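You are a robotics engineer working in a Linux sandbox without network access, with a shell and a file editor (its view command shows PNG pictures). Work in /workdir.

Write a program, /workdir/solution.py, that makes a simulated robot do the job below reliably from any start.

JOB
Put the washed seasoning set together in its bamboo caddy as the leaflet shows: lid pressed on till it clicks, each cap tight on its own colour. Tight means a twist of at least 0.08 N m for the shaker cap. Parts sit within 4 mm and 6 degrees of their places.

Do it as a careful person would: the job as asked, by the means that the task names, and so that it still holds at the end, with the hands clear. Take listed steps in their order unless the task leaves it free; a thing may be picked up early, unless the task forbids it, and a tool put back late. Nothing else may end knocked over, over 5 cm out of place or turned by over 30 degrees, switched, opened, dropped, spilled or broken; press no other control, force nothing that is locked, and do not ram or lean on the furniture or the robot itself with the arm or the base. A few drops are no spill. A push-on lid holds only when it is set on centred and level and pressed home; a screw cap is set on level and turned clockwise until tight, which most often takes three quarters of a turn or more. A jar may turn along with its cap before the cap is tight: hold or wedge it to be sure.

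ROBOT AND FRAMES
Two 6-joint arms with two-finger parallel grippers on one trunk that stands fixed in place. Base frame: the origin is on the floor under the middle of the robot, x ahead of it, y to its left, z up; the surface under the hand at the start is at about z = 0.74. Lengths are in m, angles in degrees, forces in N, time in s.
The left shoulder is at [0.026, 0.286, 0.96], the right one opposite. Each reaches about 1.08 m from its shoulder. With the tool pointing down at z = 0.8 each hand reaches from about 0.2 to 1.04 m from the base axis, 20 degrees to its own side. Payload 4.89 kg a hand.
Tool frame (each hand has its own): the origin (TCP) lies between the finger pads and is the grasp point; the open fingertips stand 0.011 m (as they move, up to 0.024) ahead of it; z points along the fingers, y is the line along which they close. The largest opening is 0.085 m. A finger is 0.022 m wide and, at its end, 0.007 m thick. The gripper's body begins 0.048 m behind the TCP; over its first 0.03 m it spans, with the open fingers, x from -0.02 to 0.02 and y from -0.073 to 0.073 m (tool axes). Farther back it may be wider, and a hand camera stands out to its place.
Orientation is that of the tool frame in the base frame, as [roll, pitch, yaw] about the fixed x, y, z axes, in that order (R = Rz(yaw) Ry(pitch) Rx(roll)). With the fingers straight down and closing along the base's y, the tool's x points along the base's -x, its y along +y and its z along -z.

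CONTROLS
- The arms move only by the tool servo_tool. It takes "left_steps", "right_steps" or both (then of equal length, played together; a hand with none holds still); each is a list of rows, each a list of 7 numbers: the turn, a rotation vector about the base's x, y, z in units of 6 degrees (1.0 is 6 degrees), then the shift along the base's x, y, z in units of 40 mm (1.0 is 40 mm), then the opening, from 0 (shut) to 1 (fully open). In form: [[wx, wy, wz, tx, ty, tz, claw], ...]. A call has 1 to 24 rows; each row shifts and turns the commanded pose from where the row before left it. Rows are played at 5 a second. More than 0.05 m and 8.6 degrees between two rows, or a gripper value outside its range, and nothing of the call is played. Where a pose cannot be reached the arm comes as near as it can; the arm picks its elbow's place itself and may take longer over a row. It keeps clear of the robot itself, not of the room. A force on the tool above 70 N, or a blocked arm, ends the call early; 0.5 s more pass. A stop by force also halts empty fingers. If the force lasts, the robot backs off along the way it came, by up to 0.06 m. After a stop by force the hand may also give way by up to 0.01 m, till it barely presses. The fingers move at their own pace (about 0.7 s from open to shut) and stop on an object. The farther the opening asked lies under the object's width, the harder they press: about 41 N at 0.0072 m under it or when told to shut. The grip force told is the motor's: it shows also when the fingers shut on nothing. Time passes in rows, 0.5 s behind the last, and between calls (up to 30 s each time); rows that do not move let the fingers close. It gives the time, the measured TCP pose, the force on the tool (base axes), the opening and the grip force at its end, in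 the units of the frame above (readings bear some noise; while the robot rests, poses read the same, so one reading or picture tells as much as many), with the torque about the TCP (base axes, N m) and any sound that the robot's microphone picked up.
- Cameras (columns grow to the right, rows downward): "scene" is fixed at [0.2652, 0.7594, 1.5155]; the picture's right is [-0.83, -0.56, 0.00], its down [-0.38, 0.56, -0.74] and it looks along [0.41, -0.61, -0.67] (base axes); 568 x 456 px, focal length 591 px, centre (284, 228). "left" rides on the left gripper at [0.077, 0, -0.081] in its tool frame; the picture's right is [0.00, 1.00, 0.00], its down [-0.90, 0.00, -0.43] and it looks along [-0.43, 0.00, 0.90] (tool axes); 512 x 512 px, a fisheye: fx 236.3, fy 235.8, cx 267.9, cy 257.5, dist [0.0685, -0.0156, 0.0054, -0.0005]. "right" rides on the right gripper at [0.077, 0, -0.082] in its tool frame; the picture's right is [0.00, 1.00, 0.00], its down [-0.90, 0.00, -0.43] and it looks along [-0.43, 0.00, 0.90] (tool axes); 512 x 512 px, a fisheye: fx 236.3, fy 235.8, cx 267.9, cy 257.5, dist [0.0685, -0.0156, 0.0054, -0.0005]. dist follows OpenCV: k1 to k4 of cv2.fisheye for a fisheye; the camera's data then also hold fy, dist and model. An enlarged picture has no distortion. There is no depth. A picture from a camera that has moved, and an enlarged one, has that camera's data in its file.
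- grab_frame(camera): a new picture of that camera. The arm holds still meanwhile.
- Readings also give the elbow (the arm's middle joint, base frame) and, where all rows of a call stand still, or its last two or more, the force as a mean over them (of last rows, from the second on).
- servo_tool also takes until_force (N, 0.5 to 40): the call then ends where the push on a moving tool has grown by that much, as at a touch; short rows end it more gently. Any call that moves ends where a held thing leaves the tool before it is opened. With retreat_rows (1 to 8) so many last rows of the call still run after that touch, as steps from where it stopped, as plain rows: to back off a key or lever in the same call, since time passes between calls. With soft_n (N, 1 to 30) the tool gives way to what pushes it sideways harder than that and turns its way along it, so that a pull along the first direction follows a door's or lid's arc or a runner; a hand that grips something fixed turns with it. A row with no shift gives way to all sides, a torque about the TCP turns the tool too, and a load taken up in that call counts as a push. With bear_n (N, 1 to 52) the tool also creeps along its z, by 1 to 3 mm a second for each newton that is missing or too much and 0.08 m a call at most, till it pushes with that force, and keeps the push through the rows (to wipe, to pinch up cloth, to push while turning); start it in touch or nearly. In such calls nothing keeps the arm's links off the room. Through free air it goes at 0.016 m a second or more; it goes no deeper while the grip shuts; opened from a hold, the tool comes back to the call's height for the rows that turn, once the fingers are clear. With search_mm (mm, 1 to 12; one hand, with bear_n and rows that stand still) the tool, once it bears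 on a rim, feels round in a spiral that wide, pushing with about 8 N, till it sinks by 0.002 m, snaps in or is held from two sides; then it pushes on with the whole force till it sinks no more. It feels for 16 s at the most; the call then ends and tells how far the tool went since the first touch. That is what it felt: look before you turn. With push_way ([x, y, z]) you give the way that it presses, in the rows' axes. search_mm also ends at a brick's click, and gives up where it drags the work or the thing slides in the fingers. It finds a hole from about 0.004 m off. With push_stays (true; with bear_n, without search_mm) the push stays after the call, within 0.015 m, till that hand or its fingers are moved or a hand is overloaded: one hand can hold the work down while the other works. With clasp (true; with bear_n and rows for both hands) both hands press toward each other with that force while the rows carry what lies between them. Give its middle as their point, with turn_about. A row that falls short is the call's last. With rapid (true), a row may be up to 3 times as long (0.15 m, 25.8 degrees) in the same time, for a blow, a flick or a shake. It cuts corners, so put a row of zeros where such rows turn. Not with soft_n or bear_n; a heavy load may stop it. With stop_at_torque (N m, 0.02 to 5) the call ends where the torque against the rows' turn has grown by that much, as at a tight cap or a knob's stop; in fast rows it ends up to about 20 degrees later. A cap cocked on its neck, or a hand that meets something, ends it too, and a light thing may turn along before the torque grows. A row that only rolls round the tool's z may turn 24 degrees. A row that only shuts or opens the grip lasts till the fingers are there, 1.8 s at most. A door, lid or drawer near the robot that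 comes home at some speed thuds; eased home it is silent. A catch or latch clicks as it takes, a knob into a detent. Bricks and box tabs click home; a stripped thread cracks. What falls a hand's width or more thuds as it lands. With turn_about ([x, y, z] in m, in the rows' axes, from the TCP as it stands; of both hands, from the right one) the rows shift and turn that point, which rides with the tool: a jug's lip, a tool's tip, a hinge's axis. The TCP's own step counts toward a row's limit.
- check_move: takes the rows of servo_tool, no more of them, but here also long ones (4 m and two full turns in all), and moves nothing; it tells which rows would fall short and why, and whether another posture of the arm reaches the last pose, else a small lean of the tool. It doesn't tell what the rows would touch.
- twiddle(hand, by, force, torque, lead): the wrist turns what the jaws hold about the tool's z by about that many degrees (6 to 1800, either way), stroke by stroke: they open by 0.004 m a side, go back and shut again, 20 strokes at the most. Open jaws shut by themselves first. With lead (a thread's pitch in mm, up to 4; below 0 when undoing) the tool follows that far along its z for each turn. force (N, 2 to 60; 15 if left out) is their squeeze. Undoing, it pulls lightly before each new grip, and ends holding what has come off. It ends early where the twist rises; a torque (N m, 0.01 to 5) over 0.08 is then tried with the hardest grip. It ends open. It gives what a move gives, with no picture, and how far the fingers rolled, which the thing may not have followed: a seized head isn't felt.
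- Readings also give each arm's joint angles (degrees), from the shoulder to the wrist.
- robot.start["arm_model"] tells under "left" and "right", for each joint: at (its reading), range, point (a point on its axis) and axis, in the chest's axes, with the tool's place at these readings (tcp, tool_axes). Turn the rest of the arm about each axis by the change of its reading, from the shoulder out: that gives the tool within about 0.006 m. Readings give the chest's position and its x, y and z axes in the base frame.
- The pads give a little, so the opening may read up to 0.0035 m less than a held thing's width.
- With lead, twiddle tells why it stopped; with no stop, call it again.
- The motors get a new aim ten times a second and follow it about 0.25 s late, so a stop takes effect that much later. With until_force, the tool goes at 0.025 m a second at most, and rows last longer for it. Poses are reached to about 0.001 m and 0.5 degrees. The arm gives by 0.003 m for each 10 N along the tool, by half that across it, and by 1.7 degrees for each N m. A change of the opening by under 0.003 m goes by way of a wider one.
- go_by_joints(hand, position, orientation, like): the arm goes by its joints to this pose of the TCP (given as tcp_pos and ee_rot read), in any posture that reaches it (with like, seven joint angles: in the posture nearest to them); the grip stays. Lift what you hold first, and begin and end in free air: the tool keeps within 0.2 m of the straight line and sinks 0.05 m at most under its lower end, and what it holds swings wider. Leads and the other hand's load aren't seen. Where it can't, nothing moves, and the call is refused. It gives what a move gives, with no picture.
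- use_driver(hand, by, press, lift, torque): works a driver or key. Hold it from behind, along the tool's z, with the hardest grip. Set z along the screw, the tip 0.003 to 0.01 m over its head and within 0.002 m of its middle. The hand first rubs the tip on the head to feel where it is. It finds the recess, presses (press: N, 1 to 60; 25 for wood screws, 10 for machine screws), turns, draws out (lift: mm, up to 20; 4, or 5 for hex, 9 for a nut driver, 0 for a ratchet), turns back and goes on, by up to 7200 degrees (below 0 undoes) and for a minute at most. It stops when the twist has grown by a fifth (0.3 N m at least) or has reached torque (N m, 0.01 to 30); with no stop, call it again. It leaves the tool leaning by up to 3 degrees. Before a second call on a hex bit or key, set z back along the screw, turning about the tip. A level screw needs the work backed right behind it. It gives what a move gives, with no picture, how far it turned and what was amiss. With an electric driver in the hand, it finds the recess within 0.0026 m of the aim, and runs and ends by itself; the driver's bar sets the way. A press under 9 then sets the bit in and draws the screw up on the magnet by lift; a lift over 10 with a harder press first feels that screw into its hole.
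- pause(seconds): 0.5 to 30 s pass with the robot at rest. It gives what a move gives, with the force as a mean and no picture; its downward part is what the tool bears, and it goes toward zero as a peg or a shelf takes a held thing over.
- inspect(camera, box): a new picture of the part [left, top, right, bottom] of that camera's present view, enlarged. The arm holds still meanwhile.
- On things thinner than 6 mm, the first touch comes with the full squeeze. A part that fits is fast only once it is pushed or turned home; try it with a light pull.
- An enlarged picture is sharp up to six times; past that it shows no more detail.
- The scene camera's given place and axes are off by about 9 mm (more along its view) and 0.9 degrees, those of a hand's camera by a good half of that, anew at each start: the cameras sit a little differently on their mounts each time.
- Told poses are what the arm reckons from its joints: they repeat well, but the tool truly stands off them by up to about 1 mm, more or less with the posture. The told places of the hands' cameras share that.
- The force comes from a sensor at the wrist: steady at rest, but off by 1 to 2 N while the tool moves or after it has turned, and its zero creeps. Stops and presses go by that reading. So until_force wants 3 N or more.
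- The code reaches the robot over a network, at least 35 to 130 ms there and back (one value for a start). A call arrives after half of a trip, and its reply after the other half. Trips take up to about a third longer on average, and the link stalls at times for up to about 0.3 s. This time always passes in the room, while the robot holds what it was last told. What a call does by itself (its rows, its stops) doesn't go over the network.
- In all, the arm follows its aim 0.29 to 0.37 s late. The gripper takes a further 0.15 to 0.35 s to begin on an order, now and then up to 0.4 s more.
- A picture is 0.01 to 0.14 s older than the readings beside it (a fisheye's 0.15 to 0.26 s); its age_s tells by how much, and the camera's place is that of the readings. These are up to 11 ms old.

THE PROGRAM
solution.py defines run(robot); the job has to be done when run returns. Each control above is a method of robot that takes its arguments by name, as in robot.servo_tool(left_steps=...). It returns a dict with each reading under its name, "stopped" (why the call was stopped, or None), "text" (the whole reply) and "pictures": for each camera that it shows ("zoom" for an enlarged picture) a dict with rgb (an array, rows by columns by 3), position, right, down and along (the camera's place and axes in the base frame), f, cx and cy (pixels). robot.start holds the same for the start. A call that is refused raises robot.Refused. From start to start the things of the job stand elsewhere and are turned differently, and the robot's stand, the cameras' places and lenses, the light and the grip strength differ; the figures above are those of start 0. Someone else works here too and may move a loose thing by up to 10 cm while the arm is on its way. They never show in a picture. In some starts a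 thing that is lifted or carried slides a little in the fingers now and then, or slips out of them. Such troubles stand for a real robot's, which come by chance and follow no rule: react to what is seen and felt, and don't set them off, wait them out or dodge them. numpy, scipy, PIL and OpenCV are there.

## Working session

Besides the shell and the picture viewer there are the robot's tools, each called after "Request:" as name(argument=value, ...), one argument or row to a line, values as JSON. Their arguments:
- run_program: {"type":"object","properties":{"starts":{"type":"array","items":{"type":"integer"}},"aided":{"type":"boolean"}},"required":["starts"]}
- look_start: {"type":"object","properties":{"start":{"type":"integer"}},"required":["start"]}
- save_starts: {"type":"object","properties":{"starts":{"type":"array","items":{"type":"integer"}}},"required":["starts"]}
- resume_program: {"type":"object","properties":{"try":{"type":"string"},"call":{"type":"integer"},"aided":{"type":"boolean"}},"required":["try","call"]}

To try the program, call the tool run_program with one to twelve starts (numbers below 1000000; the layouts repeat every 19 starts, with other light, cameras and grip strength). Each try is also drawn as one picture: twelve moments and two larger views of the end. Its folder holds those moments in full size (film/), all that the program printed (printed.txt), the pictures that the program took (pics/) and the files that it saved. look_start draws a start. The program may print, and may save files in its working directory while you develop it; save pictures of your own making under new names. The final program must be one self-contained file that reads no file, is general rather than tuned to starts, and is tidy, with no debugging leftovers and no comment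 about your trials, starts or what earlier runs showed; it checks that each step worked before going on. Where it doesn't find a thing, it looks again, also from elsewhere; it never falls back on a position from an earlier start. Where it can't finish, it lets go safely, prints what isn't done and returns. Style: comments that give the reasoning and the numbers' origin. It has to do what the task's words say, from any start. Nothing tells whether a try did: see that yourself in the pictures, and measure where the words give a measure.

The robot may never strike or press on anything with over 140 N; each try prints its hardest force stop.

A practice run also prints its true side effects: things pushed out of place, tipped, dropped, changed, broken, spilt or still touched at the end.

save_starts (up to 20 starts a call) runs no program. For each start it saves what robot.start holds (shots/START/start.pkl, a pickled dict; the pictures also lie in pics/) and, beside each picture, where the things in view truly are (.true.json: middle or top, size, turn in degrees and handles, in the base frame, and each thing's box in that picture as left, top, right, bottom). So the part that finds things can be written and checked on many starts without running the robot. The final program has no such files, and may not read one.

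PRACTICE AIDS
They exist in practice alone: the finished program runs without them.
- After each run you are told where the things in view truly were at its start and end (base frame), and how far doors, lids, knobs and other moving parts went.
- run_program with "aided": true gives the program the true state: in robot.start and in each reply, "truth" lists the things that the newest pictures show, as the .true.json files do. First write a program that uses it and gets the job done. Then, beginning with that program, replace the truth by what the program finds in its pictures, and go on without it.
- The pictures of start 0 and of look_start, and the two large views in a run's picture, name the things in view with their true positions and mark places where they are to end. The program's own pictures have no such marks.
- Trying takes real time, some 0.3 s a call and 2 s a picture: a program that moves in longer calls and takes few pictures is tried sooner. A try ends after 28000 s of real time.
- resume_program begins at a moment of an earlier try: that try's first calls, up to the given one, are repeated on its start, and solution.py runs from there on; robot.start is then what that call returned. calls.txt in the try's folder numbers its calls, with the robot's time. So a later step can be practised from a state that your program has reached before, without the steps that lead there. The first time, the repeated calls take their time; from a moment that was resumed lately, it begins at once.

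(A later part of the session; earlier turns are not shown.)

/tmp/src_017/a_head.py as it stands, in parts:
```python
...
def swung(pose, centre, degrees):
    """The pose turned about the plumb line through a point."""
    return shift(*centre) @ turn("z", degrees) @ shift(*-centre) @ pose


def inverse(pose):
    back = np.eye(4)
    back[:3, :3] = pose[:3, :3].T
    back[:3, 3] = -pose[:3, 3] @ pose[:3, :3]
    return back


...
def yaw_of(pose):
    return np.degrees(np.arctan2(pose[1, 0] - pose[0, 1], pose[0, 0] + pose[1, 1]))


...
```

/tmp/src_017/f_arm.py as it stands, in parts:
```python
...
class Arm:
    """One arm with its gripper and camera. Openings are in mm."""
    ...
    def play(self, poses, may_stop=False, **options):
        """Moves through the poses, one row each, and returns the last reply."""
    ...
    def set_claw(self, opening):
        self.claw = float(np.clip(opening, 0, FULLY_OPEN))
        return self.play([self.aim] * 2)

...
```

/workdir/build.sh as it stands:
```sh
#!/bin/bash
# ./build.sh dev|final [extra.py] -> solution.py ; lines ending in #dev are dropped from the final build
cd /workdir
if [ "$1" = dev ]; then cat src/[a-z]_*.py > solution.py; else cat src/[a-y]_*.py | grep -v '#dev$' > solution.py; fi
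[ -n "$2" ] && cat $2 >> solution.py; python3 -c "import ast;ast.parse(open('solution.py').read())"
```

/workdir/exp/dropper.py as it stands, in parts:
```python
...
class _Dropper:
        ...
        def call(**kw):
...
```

Request:
run_program(
  starts=[918,919,920,921,922,923,924,925,926,927,928,929],
)

```text
start 918: the program ran to its end; ended at 1100 s after 581 calls; force stops 0; side effects: none; picture: runs/017_start918/film.png
truly, at the start (base frame, m): clear tub middle [0.872, 0.402, 0.776], turned -86.0 degrees; dipper well middle [0.66, 0.546, 0.763], turned -168.0 degrees; corner cup middle [0.815, -0.039, 0.765], turned -119.0 degrees; corner cup middle [0.92, -0.053, 0.765], turned -101.0 degrees; corner cup middle [0.693, -0.141, 0.765], turned -41.0 degrees; corner cup middle [0.963, -0.192, 0.765], turned 40.0 degrees; little dipper middle [0.613, 0.264, 0.77], turned 177.0 degrees; seal frame middle [0.654, 0.38, 0.745], turned -101.0 degrees; chilli shaker middle [0.799, -0.203, 0.78], turned -100.0 degrees; cumin shaker middle [0.754, -0.299, 0.78], turned -22.0 degrees; peppercorn shaker middle [0.685, -0.253, 0.78], turned -106.0 degrees; tub lid middle [0.823, 0.614, 0.756], turned -31.0 degrees; shaker cap middle [0.641, -0.038, 0.748], turned -153.0 degrees; shaker cap middle [0.574, -0.041, 0.748], turned -125.0 degrees; shaker cap middle [0.579, 0.158, 0.748], turned -157.0 degrees; bamboo caddy middle [0.79, 0.147, 0.752], turned -90.0 degrees
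truly, at the end (base frame, m): clear tub middle [0.789, 0.184, 0.784], turned -90.0 degrees; corner cup middle [0.822, 0.151, 0.777], turned -90.0 degrees; corner cup middle [0.755, 0.152, 0.777], turned 180.0 degrees; corner cup middle [0.823, 0.217, 0.777], turned -1.0 degrees; corner cup middle [0.756, 0.218, 0.777], turned 90.0 degrees; seal frame middle [0.79, 0.184, 0.819], turned -90.0 degrees; chilli shaker middle [0.854, 0.062, 0.788], turned 2.0 degrees; cumin shaker middle [0.79, 0.062, 0.788], turned 2.0 degrees; peppercorn shaker middle [0.726, 0.062, 0.788], turned -88.0 degrees; tub lid middle [0.789, 0.184, 0.834], turned -90.0 degrees; shaker cap middle [0.854, 0.062, 0.825], turned 38.0 degrees; shaker cap middle [0.79, 0.062, 0.825], turned 72.0 degrees; shaker cap middle [0.726, 0.062, 0.825], turned 10.0 degrees; bamboo caddy middle [0.79, 0.148, 0.752], turned -90.0 degrees
Trouble: DROPPED.
Trouble: DROPPED.
Trouble: DROPPED.
Trouble: DROPPED.

start 919: the program ran to its end; ended at 1116 s after 578 calls; force stops 0; side effects: none; picture: runs/017_start919/film.png
truly, at the start (base frame, m): clear tub middle [0.86, 0.205, 0.776], turned -94.0 degrees; dipper well middle [0.636, -0.098, 0.763], turned -100.0 degrees; corner cup middle [0.917, -0.235, 0.765], turned 76.0 degrees; corner cup middle [0.581, -0.485, 0.765], turned -68.0 degrees; corner cup middle [0.741, -0.236, 0.765], turned 91.0 degrees; corner cup middle [0.709, -0.351, 0.765], turned 107.0 degrees; little dipper middle [0.79, -0.319, 0.77], turned 82.0 degrees; seal frame middle [0.649, 0.161, 0.745], turned -91.0 degrees; chilli shaker middle [0.781, -0.484, 0.78], turned 171.0 degrees; cumin shaker middle [0.8, -0.385, 0.78], turned 164.0 degrees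; peppercorn shaker middle [0.897, -0.382, 0.78], turned 133.0 degrees; tub lid middle [0.774, 0.438, 0.756], turned -133.0 degrees; shaker cap middle [0.601, -0.308, 0.748], turned -33.0 degrees; shaker cap middle [0.65, -0.025, 0.748], turned -32.0 degrees; shaker cap middle [0.568, -0.124, 0.748], turned 136.0 degrees; bamboo caddy middle [0.79, -0.053, 0.752], turned -90.0 degrees
truly, at the end (base frame, m): clear tub middle [0.793, -0.014, 0.784], turned -92.0 degrees; dipper well middle [0.792, -0.014, 0.775], turned -93.0 degrees; corner cup middle [0.758, -0.046, 0.777], turned 178.0 degrees; corner cup middle [0.825, -0.049, 0.777], turned -92.0 degrees; corner cup middle [0.761, 0.02, 0.777], turned 87.0 degrees; corner cup middle [0.828, 0.018, 0.777], turned -2.0 degrees; little dipper middle [0.791, -0.015, 0.788], turned -93.0 degrees; seal frame middle [0.793, -0.015, 0.819], turned -93.0 degrees; chilli shaker middle [0.853, -0.139, 0.788], turned 180.0 degrees; cumin shaker middle [0.789, -0.137, 0.788], turned 179.0 degrees; peppercorn shaker middle [0.726, -0.134, 0.788], turned 179.0 degrees; tub lid middle [0.793, -0.014, 0.834], turned 177.0 degrees; shaker cap middle [0.853, -0.139, 0.825], turned 162.0 degrees; shaker cap middle [0.789, -0.137, 0.825], turned 132.0 degrees; shaker cap middle [0.726, -0.134, 0.825], turned -45.0 degrees
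Trouble: DROPPED.
Trouble: DROPPED.
Trouble: DROPPED.
Trouble: DROPPED.

start 920: the program ran to its end; ended at 1290 s after 688 calls; force stops 0; side effects: none; picture: runs/017_start920/film.png
truly, at the start (base frame, m): clear tub middle [0.976, 0.323, 0.776], turned 137.0 degrees; dipper well middle [0.73, 0.067, 0.763], turned 51.0 degrees; corner cup middle [1.009, -0.256, 0.765], turned 39.0 degrees; corner cup middle [0.651, -0.148, 0.765], turned 91.0 degrees; corner cup middle [0.834, -0.129, 0.765], turned 101.0 degrees; corner cup middle [0.758, -0.293, 0.765], turned -65.0 degrees; little dipper middle [0.748, 0.01, 0.77], turned 140.0 degrees; seal frame middle [0.731, 0.314, 0.745], turned -102.0 degrees; chilli shaker middle [1.024, -0.426, 0.78], turned -43.0 degrees; cumin shaker middle [0.865, -0.331, 0.78], turned -94.0 degrees; peppercorn shaker middle [0.736, -0.39, 0.78], turned -21.0 degrees; tub lid middle [0.924, 0.584, 0.756], turned 75.0 degrees; shaker cap middle [0.931, -0.156, 0.748], turned -22.0 degrees; shaker cap middle [0.744, -0.133, 0.748], turned -2.0 degrees; shaker cap middle [0.671, -0.301, 0.748], turned -156.0 degrees; bamboo caddy middle [0.89, 0.047, 0.752], turned -90.0 degrees
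truly, at the end (base frame, m): clear tub middle [0.891, 0.083, 0.784], turned -1.0 degrees; dipper well middle [0.891, 0.083, 0.775], turned 89.0 degrees; corner cup middle [0.858, 0.049, 0.777], turned 180.0 degrees; corner cup middle [0.924, 0.05, 0.777], turned -90.0 degrees; corner cup middle [0.924, 0.116, 0.777], turned 0.0 degrees; corner cup middle [0.858, 0.117, 0.777], turned 89.0 degrees; little dipper middle [0.89, 0.082, 0.788], turned -91.0 degrees; seal frame middle [0.892, 0.082, 0.819], turned -91.0 degrees; chilli shaker middle [0.954, -0.039, 0.788], turned 1.0 degrees; cumin shaker middle [0.89, -0.038, 0.788], turned -89.0 degrees; peppercorn shaker middle [0.826, -0.038, 0.788], turned 1.0 degrees; tub lid middle [0.891, 0.083, 0.834], turned 0.0 degrees; shaker cap middle [0.954, -0.039, 0.825], turned 160.0 degrees; shaker cap middle [0.89, -0.038, 0.825], turned 177.0 degrees; shaker cap middle [0.826, -0.038, 0.825], turned 40.0 degrees
Trouble: DROPPED.
Trouble: DROPPED.
Trouble: the corner cup is not where it was.
Trouble: DROPPED.
Trouble: DROPPED.

start 921: the program ran to its end; ended at 1349 s after 674 calls; force stops 0; side effects: none; picture: runs/017_start921/film.png
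truly, at the start (base frame, m): clear tub middle [0.841, 0.277, 0.776], turned -69.0 degrees; dipper well middle [0.572, 0.036, 0.763], turned 152.0 degrees; corner cup middle [0.667, -0.328, 0.765], turned -125.0 degrees; corner cup middle [0.838, -0.134, 0.765], turned 51.0 degrees; corner cup middle [0.682, -0.171, 0.765], turned 11.0 degrees; corner cup middle [0.601, -0.05, 0.765], turned 178.0 degrees; little dipper middle [0.932, 0.04, 0.77], turned 89.0 degrees; seal frame middle [0.633, 0.267, 0.745], turned -89.0 degrees; chilli shaker middle [0.845, -0.286, 0.78], turned 41.0 degrees; cumin shaker middle [0.953, -0.314, 0.78], turned 27.0 degrees; peppercorn shaker middle [0.732, -0.495, 0.78], turned 45.0 degrees; tub lid middle [0.677, 0.475, 0.756], turned 106.0 degrees; shaker cap middle [0.932, -0.187, 0.748], turned -161.0 degrees; shaker cap middle [0.563, -0.154, 0.748], turned 100.0 degrees; shaker cap middle [0.581, -0.226, 0.748], turned 67.0 degrees; bamboo caddy middle [0.79, 0.047, 0.752], turned -90.0 degrees
truly, at the end (base frame, m): clear tub middle [0.792, 0.084, 0.784], turned -90.0 degrees; corner cup middle [0.825, 0.051, 0.777], turned -90.0 degrees; corner cup middle [0.759, 0.117, 0.777], turned 90.0 degrees; corner cup middle [0.826, 0.117, 0.777], turned 0.0 degrees; corner cup middle [0.759, 0.051, 0.777], turned 180.0 degrees; seal frame middle [0.793, 0.084, 0.819], turned -90.0 degrees; chilli shaker middle [0.855, -0.038, 0.788], turned 92.0 degrees; cumin shaker middle [0.791, -0.038, 0.788], turned 93.0 degrees; peppercorn shaker middle [0.727, -0.038, 0.788], turned 92.0 degrees; tub lid middle [0.792, 0.084, 0.834], turned 89.0 degrees; shaker cap middle [0.855, -0.038, 0.825], turned 37.0 degrees; shaker cap middle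 [0.791, -0.038, 0.825], turned -62.0 degrees; shaker cap middle [0.727, -0.038, 0.825], turned -95.0 degrees
Trouble: DROPPED.
Trouble: the dipper needs another grasp.
Trouble: DROPPED.
Trouble: stopped in row 7 (left hand): the held thing left the tool; the commanded pose is now the measured one.
Trouble: DROPPED.
Trouble: the red shaker is not where it was.
Trouble: DROPPED.

start 922: the program ran to its end; ended at 1032 s after 557 calls; force stops 0; side effects: none; picture: runs/017_start922/film.png
truly, at the start (base frame, m): clear tub middle [0.864, 0.399, 0.776], turned -91.0 degrees; dipper well middle [0.931, 0.013, 0.763], turned 25.0 degrees; corner cup middle [0.931, -0.074, 0.765], turned -163.0 degrees; corner cup middle [0.752, -0.315, 0.765], turned -90.0 degrees; corner cup middle [0.806, -0.208, 0.765], turned -162.0 degrees; corner cup middle [0.687, -0.182, 0.765], turned 46.0 degrees; little dipper middle [0.653, 0.214, 0.77], turned -170.0 degrees; seal frame middle [0.687, 0.413, 0.745], turned 2.0 degrees; chilli shaker middle [0.562, -0.271, 0.78], turned 35.0 degrees; cumin shaker middle [0.568, -0.065, 0.78], turned -105.0 degrees; peppercorn shaker middle [0.616, 0.098, 0.78], turned -89.0 degrees; tub lid middle [0.659, 0.626, 0.756], turned -142.0 degrees; shaker cap middle [0.773, -0.093, 0.748], turned 42.0 degrees; shaker cap middle [0.933, -0.318, 0.748], turned 178.0 degrees; shaker cap middle [0.593, 0.184, 0.748], turned 18.0 degrees; bamboo caddy middle [0.79, 0.147, 0.752], turned -90.0 degrees
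truly, at the end (base frame, m): clear tub middle [0.798, 0.183, 0.784], turned -93.0 degrees; dipper well middle [0.798, 0.183, 0.775], turned -93.0 degrees; corner cup middle [0.763, 0.152, 0.777], turned 176.0 degrees; corner cup middle [0.829, 0.147, 0.777], turned -93.0 degrees; corner cup middle [0.767, 0.218, 0.777], turned 86.0 degrees; corner cup middle [0.832, 0.215, 0.777], turned -3.0 degrees; little dipper middle [0.798, 0.182, 0.788], turned -92.0 degrees; seal frame middle [0.798, 0.183, 0.819], turned -3.0 degrees; chilli shaker middle [0.854, 0.056, 0.788], turned 88.0 degrees; cumin shaker middle [0.79, 0.06, 0.788], turned -91.0 degrees; peppercorn shaker middle [0.726, 0.064, 0.788], turned -91.0 degrees; tub lid middle [0.798, 0.183, 0.834], turned 177.0 degrees; shaker cap middle [0.854, 0.056, 0.825], turned -124.0 degrees; shaker cap middle [0.79, 0.06, 0.825], turned 28.0 degrees; shaker cap middle [0.726, 0.064, 0.825], turned -178.0 degrees; bamboo caddy middle [0.795, 0.146, 0.752], turned -93.0 degrees
Trouble: DROPPED.
Trouble: DROPPED.
Trouble: DROPPED.
Trouble: DROPPED.

start 923: the program ran to its end; ended at 1367 s after 692 calls; force stops 0; side effects: none; picture: runs/017_start923/film.png
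truly, at the start (base frame, m): clear tub middle [0.8, 0.323, 0.776], turned -95.0 degrees; dipper well middle [0.582, 0.083, 0.763], turned 170.0 degrees; corner cup middle [0.822, -0.074, 0.765], turned -85.0 degrees; corner cup middle [0.931, -0.297, 0.765], turned -86.0 degrees; corner cup middle [0.616, -0.142, 0.765], turned 29.0 degrees; corner cup middle [0.555, -0.312, 0.765], turned 179.0 degrees; little dipper middle [0.558, -0.026, 0.77], turned 82.0 degrees; seal frame middle [0.604, 0.328, 0.745], turned -92.0 degrees; chilli shaker middle [1.01, -0.186, 0.78], turned 85.0 degrees; cumin shaker middle [0.652, -0.325, 0.78], turned 24.0 degrees; peppercorn shaker middle [0.846, -0.413, 0.78], turned 66.0 degrees; tub lid middle [0.814, 0.555, 0.756], turned -118.0 degrees; shaker cap middle [0.645, -0.012, 0.748], turned 63.0 degrees; shaker cap middle [0.735, -0.104, 0.748], turned -77.0 degrees; shaker cap middle [0.893, -0.15, 0.748], turned -9.0 degrees; bamboo caddy middle [0.79, 0.097, 0.752], turned -90.0 degrees
truly, at the end (base frame, m): clear tub middle [0.791, 0.135, 0.784], turned -90.0 degrees; dipper well middle [0.791, 0.135, 0.775], turned -180.0 degrees; corner cup middle [0.824, 0.167, 0.777], turned 0.0 degrees; corner cup middle [0.758, 0.102, 0.777], turned -180.0 degrees; corner cup middle [0.758, 0.168, 0.777], turned 90.0 degrees; corner cup middle [0.824, 0.102, 0.777], turned -89.0 degrees; little dipper middle [0.79, 0.134, 0.788], turned -91.0 degrees; seal frame middle [0.791, 0.135, 0.819], turned -90.0 degrees; chilli shaker middle [0.854, 0.012, 0.788], turned -178.0 degrees; cumin shaker middle [0.79, 0.012, 0.788], turned 91.0 degrees; peppercorn shaker middle [0.726, 0.013, 0.788], turned 92.0 degrees; tub lid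 middle [0.791, 0.135, 0.834], turned -180.0 degrees; shaker cap middle [0.854, 0.012, 0.825], turned -97.0 degrees; shaker cap middle [0.79, 0.012, 0.825], turned 104.0 degrees; shaker cap middle [0.726, 0.013, 0.825], turned -169.0 degrees
Trouble: DROPPED.
Trouble: DROPPED.
Trouble: DROPPED.
Trouble: DROPPED.
Trouble: the yellow shaker has slipped out.
Trouble: stopped in row 12 (right hand): the held thing left the tool; the commanded pose is now the measured one.
Trouble: stopped in row 9 (right hand): the held thing left the tool; the commanded pose is now the measured one.

start 924: the program ran to its end; ended at 1063 s after 568 calls; force stops 0; side effects: none; picture: runs/017_start924/film.png
truly, at the start (base frame, m): clear tub middle [0.859, 0.317, 0.776], turned -56.0 degrees; dipper well middle [0.678, 0.033, 0.763], turned 56.0 degrees; corner cup middle [0.919, -0.16, 0.765], turned -127.0 degrees; corner cup middle [0.75, -0.471, 0.765], turned 47.0 degrees; corner cup middle [0.816, -0.164, 0.765], turned -174.0 degrees; corner cup middle [0.678, -0.156, 0.765], turned -98.0 degrees; little dipper middle [0.728, -0.28, 0.77], turned -133.0 degrees; seal frame middle [0.657, 0.338, 0.745], turned 74.0 degrees; chilli shaker middle [0.691, -0.374, 0.78], turned 101.0 degrees; cumin shaker middle [0.898, -0.43, 0.78], turned 71.0 degrees; peppercorn shaker middle [0.882, -0.337, 0.78], turned -156.0 degrees; tub lid middle [0.724, 0.555, 0.756], turned -178.0 degrees; shaker cap middle [0.629, -0.066, 0.748], turned -91.0 degrees; shaker cap middle [0.641, -0.269, 0.748], turned -46.0 degrees; shaker cap middle [0.814, -0.253, 0.748], turned 53.0 degrees
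truly, at the end (base frame, m): clear tub middle [0.841, 0.087, 0.784], turned -90.0 degrees; dipper well middle [0.841, 0.086, 0.775], turned 89.0 degrees; corner cup middle [0.875, 0.119, 0.777], turned -1.0 degrees; corner cup middle [0.808, 0.12, 0.777], turned 90.0 degrees; corner cup middle [0.808, 0.053, 0.777], turned 180.0 degrees; corner cup middle [0.873, 0.053, 0.777], turned -91.0 degrees; little dipper middle [0.841, 0.086, 0.788], turned -90.0 degrees; seal frame middle [0.841, 0.086, 0.819], turned 90.0 degrees; chilli shaker middle [0.903, -0.037, 0.788], turned 92.0 degrees; cumin shaker middle [0.84, -0.036, 0.788], turned 90.0 degrees; peppercorn shaker middle [0.775, -0.036, 0.788], turned -88.0 degrees; tub lid middle [0.841, 0.087, 0.834], turned 180.0 degrees; shaker cap middle [0.903, -0.037, 0.825], turned 75.0 degrees; shaker cap middle [0.84, -0.036, 0.825], turned 149.0 degrees; shaker cap middle [0.775, -0.036, 0.825], turned -110.0 degrees
Trouble: DROPPED.
Trouble: DROPPED.
Trouble: DROPPED.
Trouble: DROPPED.

start 925: the program ran to its end; ended at 1088 s after 580 calls; force stops 0; side effects: none; picture: runs/017_start925/film.png
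truly, at the start (base frame, m): clear tub middle [0.787, 0.264, 0.776], turned 90.0 degrees; dipper well middle [0.62, -0.031, 0.763], turned -172.0 degrees; corner cup middle [0.858, -0.14, 0.765], turned -120.0 degrees; corner cup middle [0.801, -0.443, 0.765], turned -78.0 degrees; corner cup middle [0.628, 0.056, 0.765], turned -73.0 degrees; corner cup middle [0.737, -0.228, 0.765], turned 135.0 degrees; little dipper middle [0.59, -0.153, 0.77], turned 170.0 degrees; seal frame middle [0.603, 0.278, 0.745], turned 76.0 degrees; chilli shaker middle [0.618, -0.345, 0.78], turned -73.0 degrees; cumin shaker middle [0.636, -0.095, 0.78], turned -104.0 degrees; peppercorn shaker middle [0.712, -0.385, 0.78], turned -88.0 degrees; tub lid middle [0.925, 0.47, 0.756], turned 94.0 degrees; shaker cap middle [0.722, -0.127, 0.748], turned 132.0 degrees; shaker cap middle [0.899, -0.33, 0.748], turned -103.0 degrees; shaker cap middle [0.637, -0.452, 0.748], turned -119.0 degrees; bamboo caddy middle [0.79, 0.047, 0.752], turned -90.0 degrees
truly, at the end (base frame, m): clear tub middle [0.789, 0.085, 0.784], turned 89.0 degrees; dipper well middle [0.789, 0.085, 0.775], turned 180.0 degrees; corner cup middle [0.822, 0.051, 0.777], turned -90.0 degrees; corner cup middle [0.757, 0.119, 0.777], turned 89.0 degrees; corner cup middle [0.823, 0.118, 0.777], turned -1.0 degrees; corner cup middle [0.756, 0.052, 0.777], turned 180.0 degrees; little dipper middle [0.789, 0.085, 0.788], turned -90.0 degrees; seal frame middle [0.789, 0.085, 0.819], turned 89.0 degrees; chilli shaker middle [0.854, -0.038, 0.788], turned -88.0 degrees; cumin shaker middle [0.79, -0.037, 0.788], turned -88.0 degrees; peppercorn shaker middle [0.726, -0.037, 0.788], turned 2.0 degrees; tub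 lid middle [0.789, 0.085, 0.834], turned 89.0 degrees; shaker cap middle [0.854, -0.038, 0.825], turned -45.0 degrees; shaker cap middle [0.79, -0.037, 0.825], turned 94.0 degrees; shaker cap middle [0.726, -0.037, 0.825], turned 96.0 degrees
Trouble: DROPPED.
Trouble: DROPPED.
Trouble: the corner cup is not where it was.
Trouble: DROPPED.
Trouble: DROPPED.

start 926: the program ran to its end; ended at 1008 s after 549 calls; force stops 0; side effects: none; picture: runs/017_start926/film.png
truly, at the start (base frame, m): clear tub middle [0.869, 0.379, 0.776], turned 82.0 degrees; dipper well middle [0.656, 0.079, 0.763], turned -164.0 degrees; corner cup middle [0.734, -0.043, 0.765], turned 172.0 degrees; corner cup middle [0.634, -0.364, 0.765], turned -56.0 degrees; corner cup middle [0.949, -0.149, 0.765], turned -76.0 degrees; corner cup middle [0.793, -0.222, 0.765], turned 99.0 degrees; little dipper middle [0.642, 0.015, 0.77], turned 126.0 degrees; seal frame middle [0.627, 0.361, 0.745], turned -86.0 degrees; chilli shaker middle [0.636, -0.179, 0.78], turned 7.0 degrees; cumin shaker middle [0.59, -0.054, 0.78], turned 169.0 degrees; peppercorn shaker middle [0.773, -0.123, 0.78], turned -15.0 degrees; tub lid middle [0.68, 0.591, 0.756], turned -105.0 degrees; shaker cap middle [0.708, -0.118, 0.748], turned -16.0 degrees; shaker cap middle [0.602, 0.174, 0.748], turned -106.0 degrees; shaker cap middle [0.576, 0.022, 0.748], turned 175.0 degrees; bamboo caddy middle [0.79, 0.147, 0.752], turned -90.0 degrees
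truly, at the end (base frame, m): clear tub middle [0.792, 0.185, 0.784], turned 90.0 degrees; dipper well middle [0.791, 0.185, 0.775], turned 180.0 degrees; corner cup middle [0.759, 0.153, 0.777], turned 179.0 degrees; corner cup middle [0.824, 0.151, 0.777], turned -90.0 degrees; corner cup middle [0.824, 0.217, 0.777], turned 0.0 degrees; corner cup middle [0.758, 0.218, 0.777], turned 89.0 degrees; little dipper middle [0.79, 0.185, 0.788], turned -90.0 degrees; seal frame middle [0.792, 0.185, 0.819], turned -90.0 degrees; chilli shaker middle [0.855, 0.062, 0.788], turned 1.0 degrees; cumin shaker middle [0.79, 0.062, 0.788], turned -177.0 degrees; peppercorn shaker middle [0.727, 0.062, 0.788], turned 0.0 degrees; tub lid middle [0.792, 0.185, 0.834], turned 179.0 degrees; shaker cap middle [0.855, 0.062, 0.825], turned 166.0 degrees; shaker cap middle [0.79, 0.062, 0.825], turned 78.0 degrees; shaker cap middle [0.727, 0.062, 0.825], turned -3.0 degrees; bamboo caddy middle [0.791, 0.148, 0.752], turned -90.0 degrees
Trouble: DROPPED.
Trouble: DROPPED.
Trouble: DROPPED.
Trouble: DROPPED.

start 927: the program ran to its end; ended at 1207 s after 651 calls; force stops 0; side effects: none; picture: runs/017_start927/film.png
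truly, at the start (base frame, m): clear tub middle [0.915, 0.333, 0.776], turned -14.0 degrees; dipper well middle [0.725, 0.164, 0.763], turned -163.0 degrees; corner cup middle [0.804, -0.202, 0.765], turned -176.0 degrees; corner cup middle [0.734, 0.025, 0.765], turned -23.0 degrees; corner cup middle [0.733, -0.105, 0.765], turned 73.0 degrees; corner cup middle [0.765, -0.418, 0.765], turned 156.0 degrees; little dipper middle [1.043, -0.051, 0.77], turned -61.0 degrees; seal frame middle [0.72, 0.314, 0.745], turned -97.0 degrees; chilli shaker middle [1.003, -0.308, 0.78], turned -12.0 degrees; cumin shaker middle [0.919, -0.223, 0.78], turned 21.0 degrees; peppercorn shaker middle [0.675, -0.294, 0.78], turned 132.0 degrees; tub lid middle [0.796, 0.556, 0.756], turned 26.0 degrees; shaker cap middle [0.898, -0.069, 0.748], turned 118.0 degrees; shaker cap middle [0.717, -0.215, 0.748], turned -14.0 degrees; shaker cap middle [0.788, -0.301, 0.748], turned 43.0 degrees
truly, at the end (base frame, m): clear tub middle [0.89, 0.134, 0.784], turned 0.0 degrees; dipper well middle [0.89, 0.134, 0.775], turned 179.0 degrees; corner cup middle [0.856, 0.101, 0.777], turned 180.0 degrees; corner cup middle [0.923, 0.166, 0.777], turned -1.0 degrees; corner cup middle [0.923, 0.1, 0.777], turned -91.0 degrees; corner cup middle [0.857, 0.167, 0.777], turned 89.0 degrees; little dipper middle [0.89, 0.134, 0.788], turned -91.0 degrees; seal frame middle [0.89, 0.133, 0.819], turned -90.0 degrees; chilli shaker middle [0.953, 0.012, 0.788], turned 2.0 degrees; cumin shaker middle [0.889, 0.012, 0.788], turned 91.0 degrees; peppercorn shaker middle [0.826, 0.012, 0.788], turned -178.0 degrees; tub lid middle [0.89, 0.134, 0.834], turned 0.0 degrees; shaker cap middle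 [0.953, 0.012, 0.825], turned -54.0 degrees; shaker cap middle [0.889, 0.012, 0.825], turned -178.0 degrees; shaker cap middle [0.826, 0.012, 0.825], turned -119.0 degrees
Trouble: DROPPED.
Trouble: stopped in row 9 (left hand): the held thing left the tool; the commanded pose is now the measured one.
Trouble: the dipper needs another grasp.
Trouble: DROPPED.
Trouble: DROPPED.
Trouble: DROPPED.

start 928: the program ran to its end; ended at 1200 s after 683 calls; force stops 0; side effects: none; picture: runs/017_start928/film.png
truly, at the start (base frame, m): clear tub middle [0.884, 0.3, 0.776], turned 113.0 degrees; dipper well middle [0.612, -0.107, 0.763], turned -21.0 degrees; corner cup middle [0.967, -0.141, 0.765], turned -91.0 degrees; corner cup middle [0.901, -0.441, 0.765], turned 46.0 degrees; corner cup middle [0.866, -0.194, 0.765], turned 96.0 degrees; corner cup middle [0.925, -0.315, 0.765], turned -150.0 degrees; little dipper middle [0.753, -0.151, 0.77], turned -34.0 degrees; seal frame middle [0.655, 0.27, 0.745], turned -95.0 degrees; chilli shaker middle [0.789, -0.223, 0.78], turned -172.0 degrees; cumin shaker middle [0.699, -0.117, 0.78], turned -96.0 degrees; peppercorn shaker middle [0.776, -0.312, 0.78], turned -163.0 degrees; tub lid middle [0.749, 0.499, 0.756], turned 22.0 degrees; shaker cap middle [0.646, -0.204, 0.748], turned -34.0 degrees; shaker cap middle [0.721, -0.239, 0.748], turned 116.0 degrees; shaker cap middle [0.621, 0.151, 0.748], turned -35.0 degrees; bamboo caddy middle [0.84, 0.047, 0.752], turned -90.0 degrees
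truly, at the end (base frame, m): clear tub middle [0.838, 0.085, 0.784], turned 90.0 degrees; dipper well middle [0.838, 0.084, 0.775], turned 0.0 degrees; corner cup middle [0.872, 0.118, 0.777], turned 0.0 degrees; corner cup middle [0.805, 0.117, 0.777], turned 90.0 degrees; corner cup middle [0.805, 0.051, 0.777], turned 179.0 degrees; corner cup middle [0.872, 0.051, 0.777], turned -91.0 degrees; little dipper middle [0.839, 0.085, 0.788], turned -90.0 degrees; seal frame middle [0.838, 0.085, 0.819], turned -90.0 degrees; chilli shaker middle [0.903, -0.038, 0.788], turned -178.0 degrees; cumin shaker middle [0.839, -0.037, 0.788], turned -90.0 degrees; peppercorn shaker middle [0.775, -0.037, 0.788], turned -178.0 degrees; tub lid middle [0.838, 0.085, 0.834], turned -1.0 degrees; shaker cap middle [0.903, -0.038, 0.825], turned 156.0 degrees; shaker cap middle [0.839, -0.037, 0.825], turned -49.0 degrees; shaker cap middle [0.775, -0.037, 0.825], turned 129.0 degrees
Trouble: DROPPED.
Trouble: the lid can't be made out in the hand.
Trouble: the lid can't be made out in the hand.
Trouble: stopped in row 11 (right hand): the held thing left the tool; the commanded pose is now the measured one.
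Trouble: DROPPED.
Trouble: DROPPED.
Trouble: DROPPED.

start 929: the program ran to its end; ended at 1124 s after 602 calls; force stops 0; side effects: none; picture: runs/017_start929/film.png
truly, at the start (base frame, m): clear tub middle [0.805, 0.296, 0.776], turned 79.0 degrees; dipper well middle [0.615, 0.124, 0.763], turned 105.0 degrees; corner cup middle [0.631, -0.022, 0.765], turned -83.0 degrees; corner cup middle [0.833, -0.348, 0.765], turned 116.0 degrees; corner cup middle [0.622, -0.117, 0.765], turned -165.0 degrees; corner cup middle [0.561, -0.284, 0.765], turned 17.0 degrees; little dipper middle [0.932, 0.125, 0.77], turned 165.0 degrees; seal frame middle [0.619, 0.293, 0.745], turned -79.0 degrees; chilli shaker middle [0.716, -0.403, 0.78], turned -68.0 degrees; cumin shaker middle [0.742, -0.224, 0.78], turned -122.0 degrees; peppercorn shaker middle [0.839, -0.229, 0.78], turned -89.0 degrees; tub lid middle [0.772, 0.493, 0.756], turned -146.0 degrees; shaker cap middle [0.721, -0.327, 0.748], turned -109.0 degrees; shaker cap middle [0.633, 0.055, 0.748], turned -84.0 degrees; shaker cap middle [0.537, -0.121, 0.748], turned -128.0 degrees; bamboo caddy middle [0.79, 0.047, 0.752], turned -90.0 degrees
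truly, at the end (base frame, m): clear tub middle [0.791, 0.084, 0.784], turned 90.0 degrees; dipper well middle [0.791, 0.084, 0.775], turned 90.0 degrees; corner cup middle [0.825, 0.051, 0.777], turned -90.0 degrees; corner cup middle [0.758, 0.117, 0.777], turned 90.0 degrees; corner cup middle [0.758, 0.051, 0.777], turned 180.0 degrees; corner cup middle [0.823, 0.117, 0.777], turned 0.0 degrees; seal frame middle [0.791, 0.084, 0.819], turned -90.0 degrees; chilli shaker middle [0.855, -0.038, 0.788], turned 91.0 degrees; cumin shaker middle [0.79, -0.038, 0.788], turned -88.0 degrees; peppercorn shaker middle [0.727, -0.038, 0.788], turned -89.0 degrees; tub lid middle [0.791, 0.084, 0.834], turned -179.0 degrees; shaker cap middle [0.855, -0.038, 0.825], turned 103.0 degrees; shaker cap middle [0.79, -0.038, 0.825], turned 91.0 degrees; shaker cap middle [0.727, -0.038, 0.825], turned 74.0 degrees
Trouble: DROPPED.
Trouble: DROPPED.
Trouble: DROPPED.
Trouble: the red cap is not where it was.
Trouble: DROPPED.
```

```bash
cd /workdir; python3 tools/sum.py 017 | sed "s/[0-9]*:! servo_tool \['heard: thud'\] | //g; s/[0-9]*:T(DROPPED) | //g; s/ \[[ 0-9.-]*\] \([0-9.]*\) / \1 /g"
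```

```text
017_start918 turns 545 546 546 | REC dipper well 89.8 | 166:down 1 True | 189:down 1 True | REC lid 0.0 | v92 held yellow shaker 0.95 [ 0. -0.6 3.9 0.1 0.2 -0.1] | v95 meas red shaker 0.64 [ 0.6 0.6 -0.1 0. -0. 0.6] | REC red shaker 92.5 | REC red cap [ 0.639 -0.044  0.748] 0.0
017_start919 turns 543 546 545 | v46 held tub 0.61 [ 0.7 1.3 2.5 -0.4 0.4 0.2] | v47 held tub 0.83 [ 0.6 1.4 6. -0.5 0.2 0.1] | REC dipper well 13.0 | 170:down 1 True | REC corner cup 0.0 | 214:down 1 True | REC dipper 0.0 | v86 meas dipper well 0.59 [-3.2 -0.8 0. -0. 0. -0.3] | 309:down 1 True | 312:down 2 True | 315:down 3 True | 318:down 4 True | 321:down 5 True | REC lid 0.0 | v116 held red shaker 0.95 [0.1 0.5 4.1 0. 0.1 0.1]
017_start920 turns 544 544 544 | REC tub 8.4 | 168:down 1 True | REC corner cup 0.0 | v71 held corner cup 0.66 [ 0.4 0. -0.2 -0.2 -0.1 0.3] | v76 meas corner cup 0.05 [ 1. 0.4 -0. -0. 0. 0.9] | 263:T(the corner cup is not where it was) | REC corner cup 0.0 | REC dipper 90.1 | 530:down 1 True | 533:down 2 True | 536:down 3 True | REC yellow cap [ 0.746 -0.134  0.748] 0.0
017_start921 turns 545 545 546 | 127:down 1 True | REC corner cup 0.0 | 236:T(the dipper needs another grasp) | REC dipper 0.0 | 308:T(row 7 (left hand): the held thing left the tool) | REC lid 0.0 | REC yellow shaker 91.3 | v98 near red shaker 0.18 F [-1.2 2.4 -0. -0. -0. 0.8] | 387:T(the red shaker is not where it was) | REC red shaker 0.0 | REC red shaker [ 0.916 -0.317  0.761] 91.1
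017_start922 turns 545 544 546 | REC dipper 0.0 | REC seal frame 0.0 | REC lid 0.0 | REC yellow cap [ 0.856 -0.123  0.748] 0.0
017_start923 turns 538 542 539 | REC tub 0.0 | REC corner cup 0.0 | REC dipper 90.9 | REC seal frame 0.0 | 410:T(the yellow shaker has slipped out) | REC yellow shaker 0.0 | 437:thud | 437:T(row 12 (right hand): the held thing left the tool) | REC red shaker 91.3 | REC red shaker 91.1 | 482:T(row 9 (right hand): the held thing left the tool) | REC red shaker 91.7 | v117 held red shaker 0.34 [ 3.2 -0.4 1.4 -0.2 0. 0. ] | v118 held red shaker 0.89 [-13.5 0.5 13.4 -0.6 -0.3 0.3]
017_start924 turns 546 543 545 | REC dipper well 0.0 | REC corner cup 0.2 | REC dipper 0.0 | 463:down 1 True | REC red cap [ 0.658 -0.073  0.748] 0.0
017_start925 turns 539 546 542 | REC corner cup 0.0 | REC corner cup 0.0 | v64 meas corner cup 0.08 [-1.1 -1.3 -0. 0. -0. -1. ] | 220:T(the corner cup is not where it was) | REC corner cup 0.0 | 250:down 1 True | REC green shaker 92.0 | REC green cap [ 0.655 -0.392  0.748] 0.0
017_start926 turns 543 540 545 | REC seal frame 0.0 | REC red shaker 0.0 | REC green cap 0.0 | REC red cap [ 0.761 -0.043  0.748] 0.0
017_start927 turns 540 543 540 | REC corner cup 0.0 | 241:T(row 9 (left hand): the held thing left the tool) | REC corner cup 0.0 | 284:T(the dipper needs another grasp) | REC lid 0.0 | REC yellow cap 0.0 | 529:down 1 True | REC red cap [ 0.914 -0.058  0.748] 0.0
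017_start928 turns 545 543 542 | 129:down 1 True | v70 held corner cup 0.95 [-0.8 1.2 3.9 -0. -0.4 -0.5] | REC dipper 0.4 | v86 held lid 0.54 F [0.3 0.5 4.4 0.1 0.3 0.2] | v87 held lid 0.56 F [ 2.3 0.1 2.6 -0.3 0.9 0.2] | v88 held lid 0.64 F [ 0.2 0.6 7.5 -0.8 7. 0.3] | 324:T(the lid can't be made out in the hand) | v89 held lid 0.53 F [0.2 0.1 4.6 0.3 0.3 0.1] | v90 held lid 0.55 F [ 2.3 0.1 2.6 -0.1 1. 0.2] | v91 held lid 0.62 F [-0. 0.8 7.8 -1.2 6.9 0.2] | 332:T(the lid can't be made out in the hand) | v92 held lid 0.72 F [ 0. 0.6 4.9 -0.3 0.1 1.5] | v93 held lid 0.73 F [-0.2 0.6 5.3 -0.4 0.1 1.5] | v94 held lid 0.65 F [ 0. 0.7 7.7 -1. 6.9 0.3] | 378:thud | 378:T(row 11 (right hand): the held thing left the tool) | REC green shaker 91.6 | 446:down 1 True | REC red shaker 0.0 | REC green cap 4.0 | REC red cap [ 0.647 -0.197  0.748] 0.0
017_start929 turns 536 543 542 | REC corner cup 0.0 | 231:down 1 True | REC seal frame 0.0 | REC red shaker 81.6 | v101 near red cap 0.15 F [-2.3 -1.6 -0. 0. 0. -0. ] | 394:T(the red cap is not where it was) | REC red cap 0.0 | 463:down 1 True | REC yellow cap [0.641 0.069 0.748] 0.0
```

```bash
cd /workdir; grep -h "screw\|regrip\|PLAN.*cap\|meas.*\(caddy\|shaker\)\|review" runs/017_start922/log.txt | cut -c1-100 | tail -62
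```

```text
[101 187s]   v41 meas caddy 0.90  [-0.  -2.3 -0.   0.  -0.  -0.1]
[350 624s]   v90 meas green shaker 0.77  [ 0.8  0.3  0.  -0.   0.1  0.3]
[358 638s]   v92 meas caddy 0.99  [ 0.8  0.2  0.1 -0.   0.1 -0.2]
[364 646s]   v93 meas green shaker 0.82  [ 0.6 -0.7 -0.3  0.   0.3 -0.3]
[368 650s]   v94 meas yellow shaker 0.79  [ 1.4  1.  -0.   0.   0.1 -0. ]
[376 664s]   v96 meas caddy 0.99  [ 0.4 -0.1  0.2 -0.   0.  -0.1]
[382 673s]   v97 meas yellow shaker 0.82  [-0.3  0.2  0.   0.   0.3  0.1]
[386 678s]   v98 meas red shaker 0.87  [ 0.5 -1.5  0.1  0.1  0.1 -0.8]
[395 693s]   v100 meas caddy 0.96  [ 0.1  0.3  0.3 -0.  -0.   0. ]
[401 702s]   v101 meas red shaker 0.98  [ 0.4  0.2  0.1  0.   0.3 -0. ]
[401 702s] PLAN green cap right 0 37 True 6
[416 732s]   v104 meas green shaker 0.94  [-0.4  1.8  0.  -0.   0.  -0.1]
[419 739s] screw 90 [-0.8 -0.4 -0.5] [3.2 1.4 5.7] -0.11 36.7 False
[420 742s] screw 165 [-1.3  0.7 -1.3] [1.2 0.9 4.5] -0.06 36.7 False
[425 757s] regrip [-1.5  1.1 -0.9] [-3.9 -4.1 -6.5] 0.24
[426 760s] screw 255 [-0.3  1.5 -1.6] [0.6 0.6 3.7] -0.01 36.5 False
[427 763s] screw 345 [-0.4  0.2 -2.4] [2.4 2.6 5.7] -0.1 36.5 False
[428 766s] screw 435 [-1.1  0.2 -3.2] [2.  1.5 8.1] -0.12 36.5 False
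[429 769s] screw 487 [-1.5  0.5 -3.7] [1.5 0.1 5.8] -0.02 36.5 False
[434 784s] regrip [-1.5  0.7 -3. ] [-4.  -4.9 -7.1] 0.28
[435 785s] screw 495 [-1.4  0.6 -3.1] [0.1 0.7 0.4] 0.02 36.7 False
[436 792s] screw 543 [-0.9  1.1 -3.3] [ 0.  -0.1  0.4] -0.04 36.7 True
[437 793s] screw 545 [-1.1  1.3 -3.3] [-0.1  0.4  0.4] 0.0 36.7 True
[442 798s] PLAN yellow cap right 0 37 True 6
[466 834s] PLAN yellow cap right 0 37 True 6
[478 860s]   v112 meas yellow shaker 0.93  [-0.4 -2.5  0.  -0.   0.  -2.7]
[481 866s] screw 90 [-0.6  0.  -0.5] [3.2 0.8 5.6] -0.12 36.7 False
[482 869s] screw 165 [-0.5  1.  -1.4] [ 2.7 -2.   5.1] -0.05 36.7 False
[487 884s] regrip [-0.4  0.4 -1.1] [-3.3 -4.1 -6.5] 0.24
[488 887s] screw 255 [ 0.3  0.5 -1.9] [0.4 0.1 1.7] -0.02 36.7 False
[489 890s] screw 345 [-0.1 -0.1 -2.5] [3.2 4.  5.8] -0.09 36.7 False
[490 894s] screw 435 [-0.9  0.  -3.2] [3.2 1.5 6.8] -0.1 36.7 False
[491 896s] screw 488 [-0.8  0.1 -3.7] [ 2.4 -0.8  4.5] -0.04 36.7 False
[496 910s] regrip [-0.7  1.  -4. ] [-3.9 -5.3 -7.7] 0.27
[497 911s] screw 495 [-0.8  1.  -4.1] [-0.2 -0.4 -0.1] 0.03 36.5 False
[498 918s] screw 544 [-0.5  1.2 -4.5] [-0.1  0.   0.4] 0.02 36.5 True
[499 919s] screw 544 [-0.5  1.1 -4.6] [ 0.2 -0.4  0.1] -0.01 36.5 True
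[504 924s] PLAN red cap left 0 37 True 6
[519 952s]   v116 meas red shaker 0.93  [-0.3 -5.   0.1  0.   0.  -2.7]
[520 952s]   v117 meas caddy 0.82  [ 4.2 -1.6  0.1 -0.  -0.  -3.1]
[521 952s]   v118 meas red shaker 0.95  [ 0.2 -0.1  0.1  0.   0.   0.3]
[524 959s] screw 90 [-0.4 -0.4 -0.9] [-1.2 -1.9  7.6] -0.08 36.7 False
[525 962s] screw 157 [-0.3 -0.3 -1.6] [-1.1  0.4  4.9] -0.02 36.7 False
[530 976s] regrip [ 0.3  0.  -0.9] [  1.2  -0.2 -12.8] 0.24
[531 979s] screw 248 [-0.4 -0.3 -1.5] [-0.3 -0.5  6.2] -0.06 36.7 False
[532 982s] screw 338 [-0.2  0.  -2.3] [-0.8  0.   8.2] -0.09 36.7 False
[533 986s] screw 428 [ 0.4  0.  -3.2] [ 0.2 -0.3  9.9] -0.06 36.7 False
[534 988s] screw 480 [ 0.5 -0.3 -3.6] [ 0.1 -0.1  5.9] 0.0 36.7 False
[539 1003s] regrip [ 0.4 -0.1 -3.4] [  0.8   0.1 -13.1] 0.25
[540 1004s] screw 495 [ 0.3 -0.3 -3.5] [-0.3  0.1  0.7] 0.01 36.7 False
[541 1011s] screw 544 [ 0.  -0.2 -3.8] [-0.1 -0.8  1.6] -0.04 36.7 True
[542 1012s] screw 546 [-0.2 -0.4 -3.7] [ 0.4 -0.5 -0.3] -0.01 36.7 True
[551 1026s]   v120 meas caddy 0.92  [-0.2 -0.1  0.  -0.   0.   0. ]
[552 1026s] review lid [ 0.7  0.7 -0.1  0.   0.1  0.6]
[553 1026s] review green cap [ 0.1 -0.8  0.  -0.1 -0.1  0. ]
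[554 1026s] review yellow cap [ 0.4 -0.5  0.2 -0.   0.1  0. ]
[555 1026s] review red cap [ 0.6 -0.8 -0.1  0.  -0.2 -0. ]
```

```bash
cd /workdir; sed -n '538,544p' runs/017_start922/calls.txt | cut -c1-200; ls runs/017_start922
```

```text
538 1001.0 s servo_tool
539 1002.7 s servo_tool
540 1004.0 s servo_tool
541 1010.7 s servo_tool
542 1011.9 s servo_tool
543 1013.0 s servo_tool
544 1014.8 s servo_tool
calls.txt
film
film.png
log.txt
pics
printed.txt
solution.py
views.pkl
```

View /workdir/runs/017_start922/film.png

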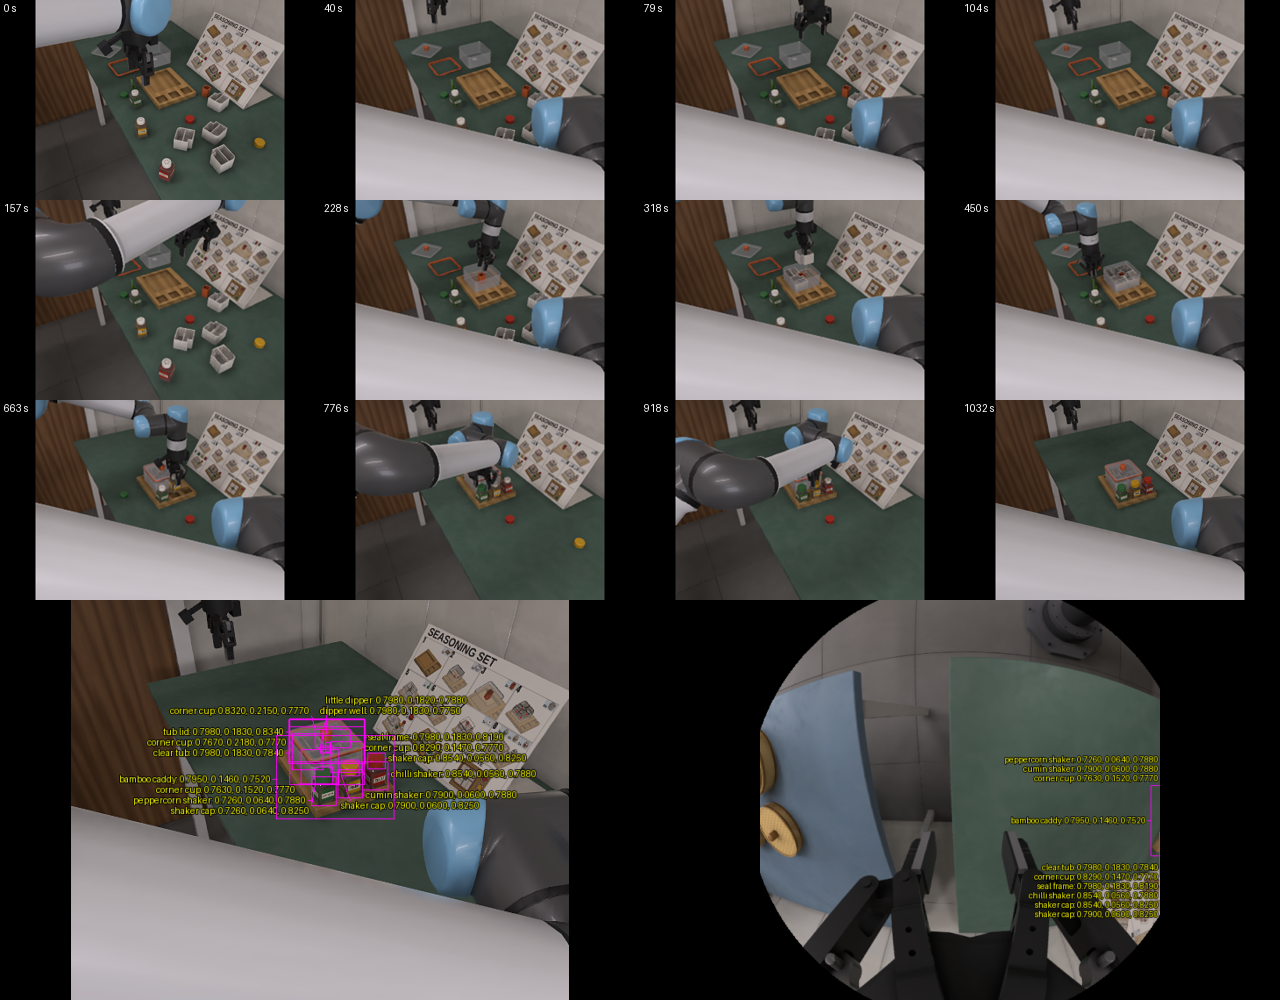

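```bash
cd /workdir; cat > exp/curve.py <<'E'


def _run(robot):
    arm = Arm.__new__(Arm)
    arm.robot, arm.side, arm.readings, arm.bias, arm.claw = robot, "left", dict(robot.start), np.zeros(6), 0.0
    arm.drawn_in = lambda p: p
    arm.aim = first = arm.pose
    c = first[:3, 3]
    def ang(): return round(495 - yaw_of(arm.pose @ inverse(first)), 1)
    def go(step, n, **kw): return arm.play([swung(arm.aim, c, -step * k) for k in range(1, n + 1)], may_stop=True, **kw)["stopped"]
    def scan(step, n, limit):
        out = []
        for _ in range(n):
            go(step, 1); arm.call("pause", seconds=0.5); out.append(f"{ang()}:{arm.twist}")
            if abs(arm.twist) > limit: break
        print(*out)
    go(2.5, 9)
    scan(1, 35, 0.4)
    scan(-1, 28, 9)
    for step in (1.25, 0.8):
        stops = 0
        while stops < 2:
            s = go(step, 24, stop_at_torque=0.15); stops += bool(s); print("t", step, ang(), bool(s), arm.twist)
        go(-2, 1); arm.set_claw(47); arm.call("pause", seconds=10); print("open", arm.twist); arm.set_claw(0)
        scan(-1, 24, 9)
E
./build.sh dev exp/curve.py
```

```text
(no output)
```

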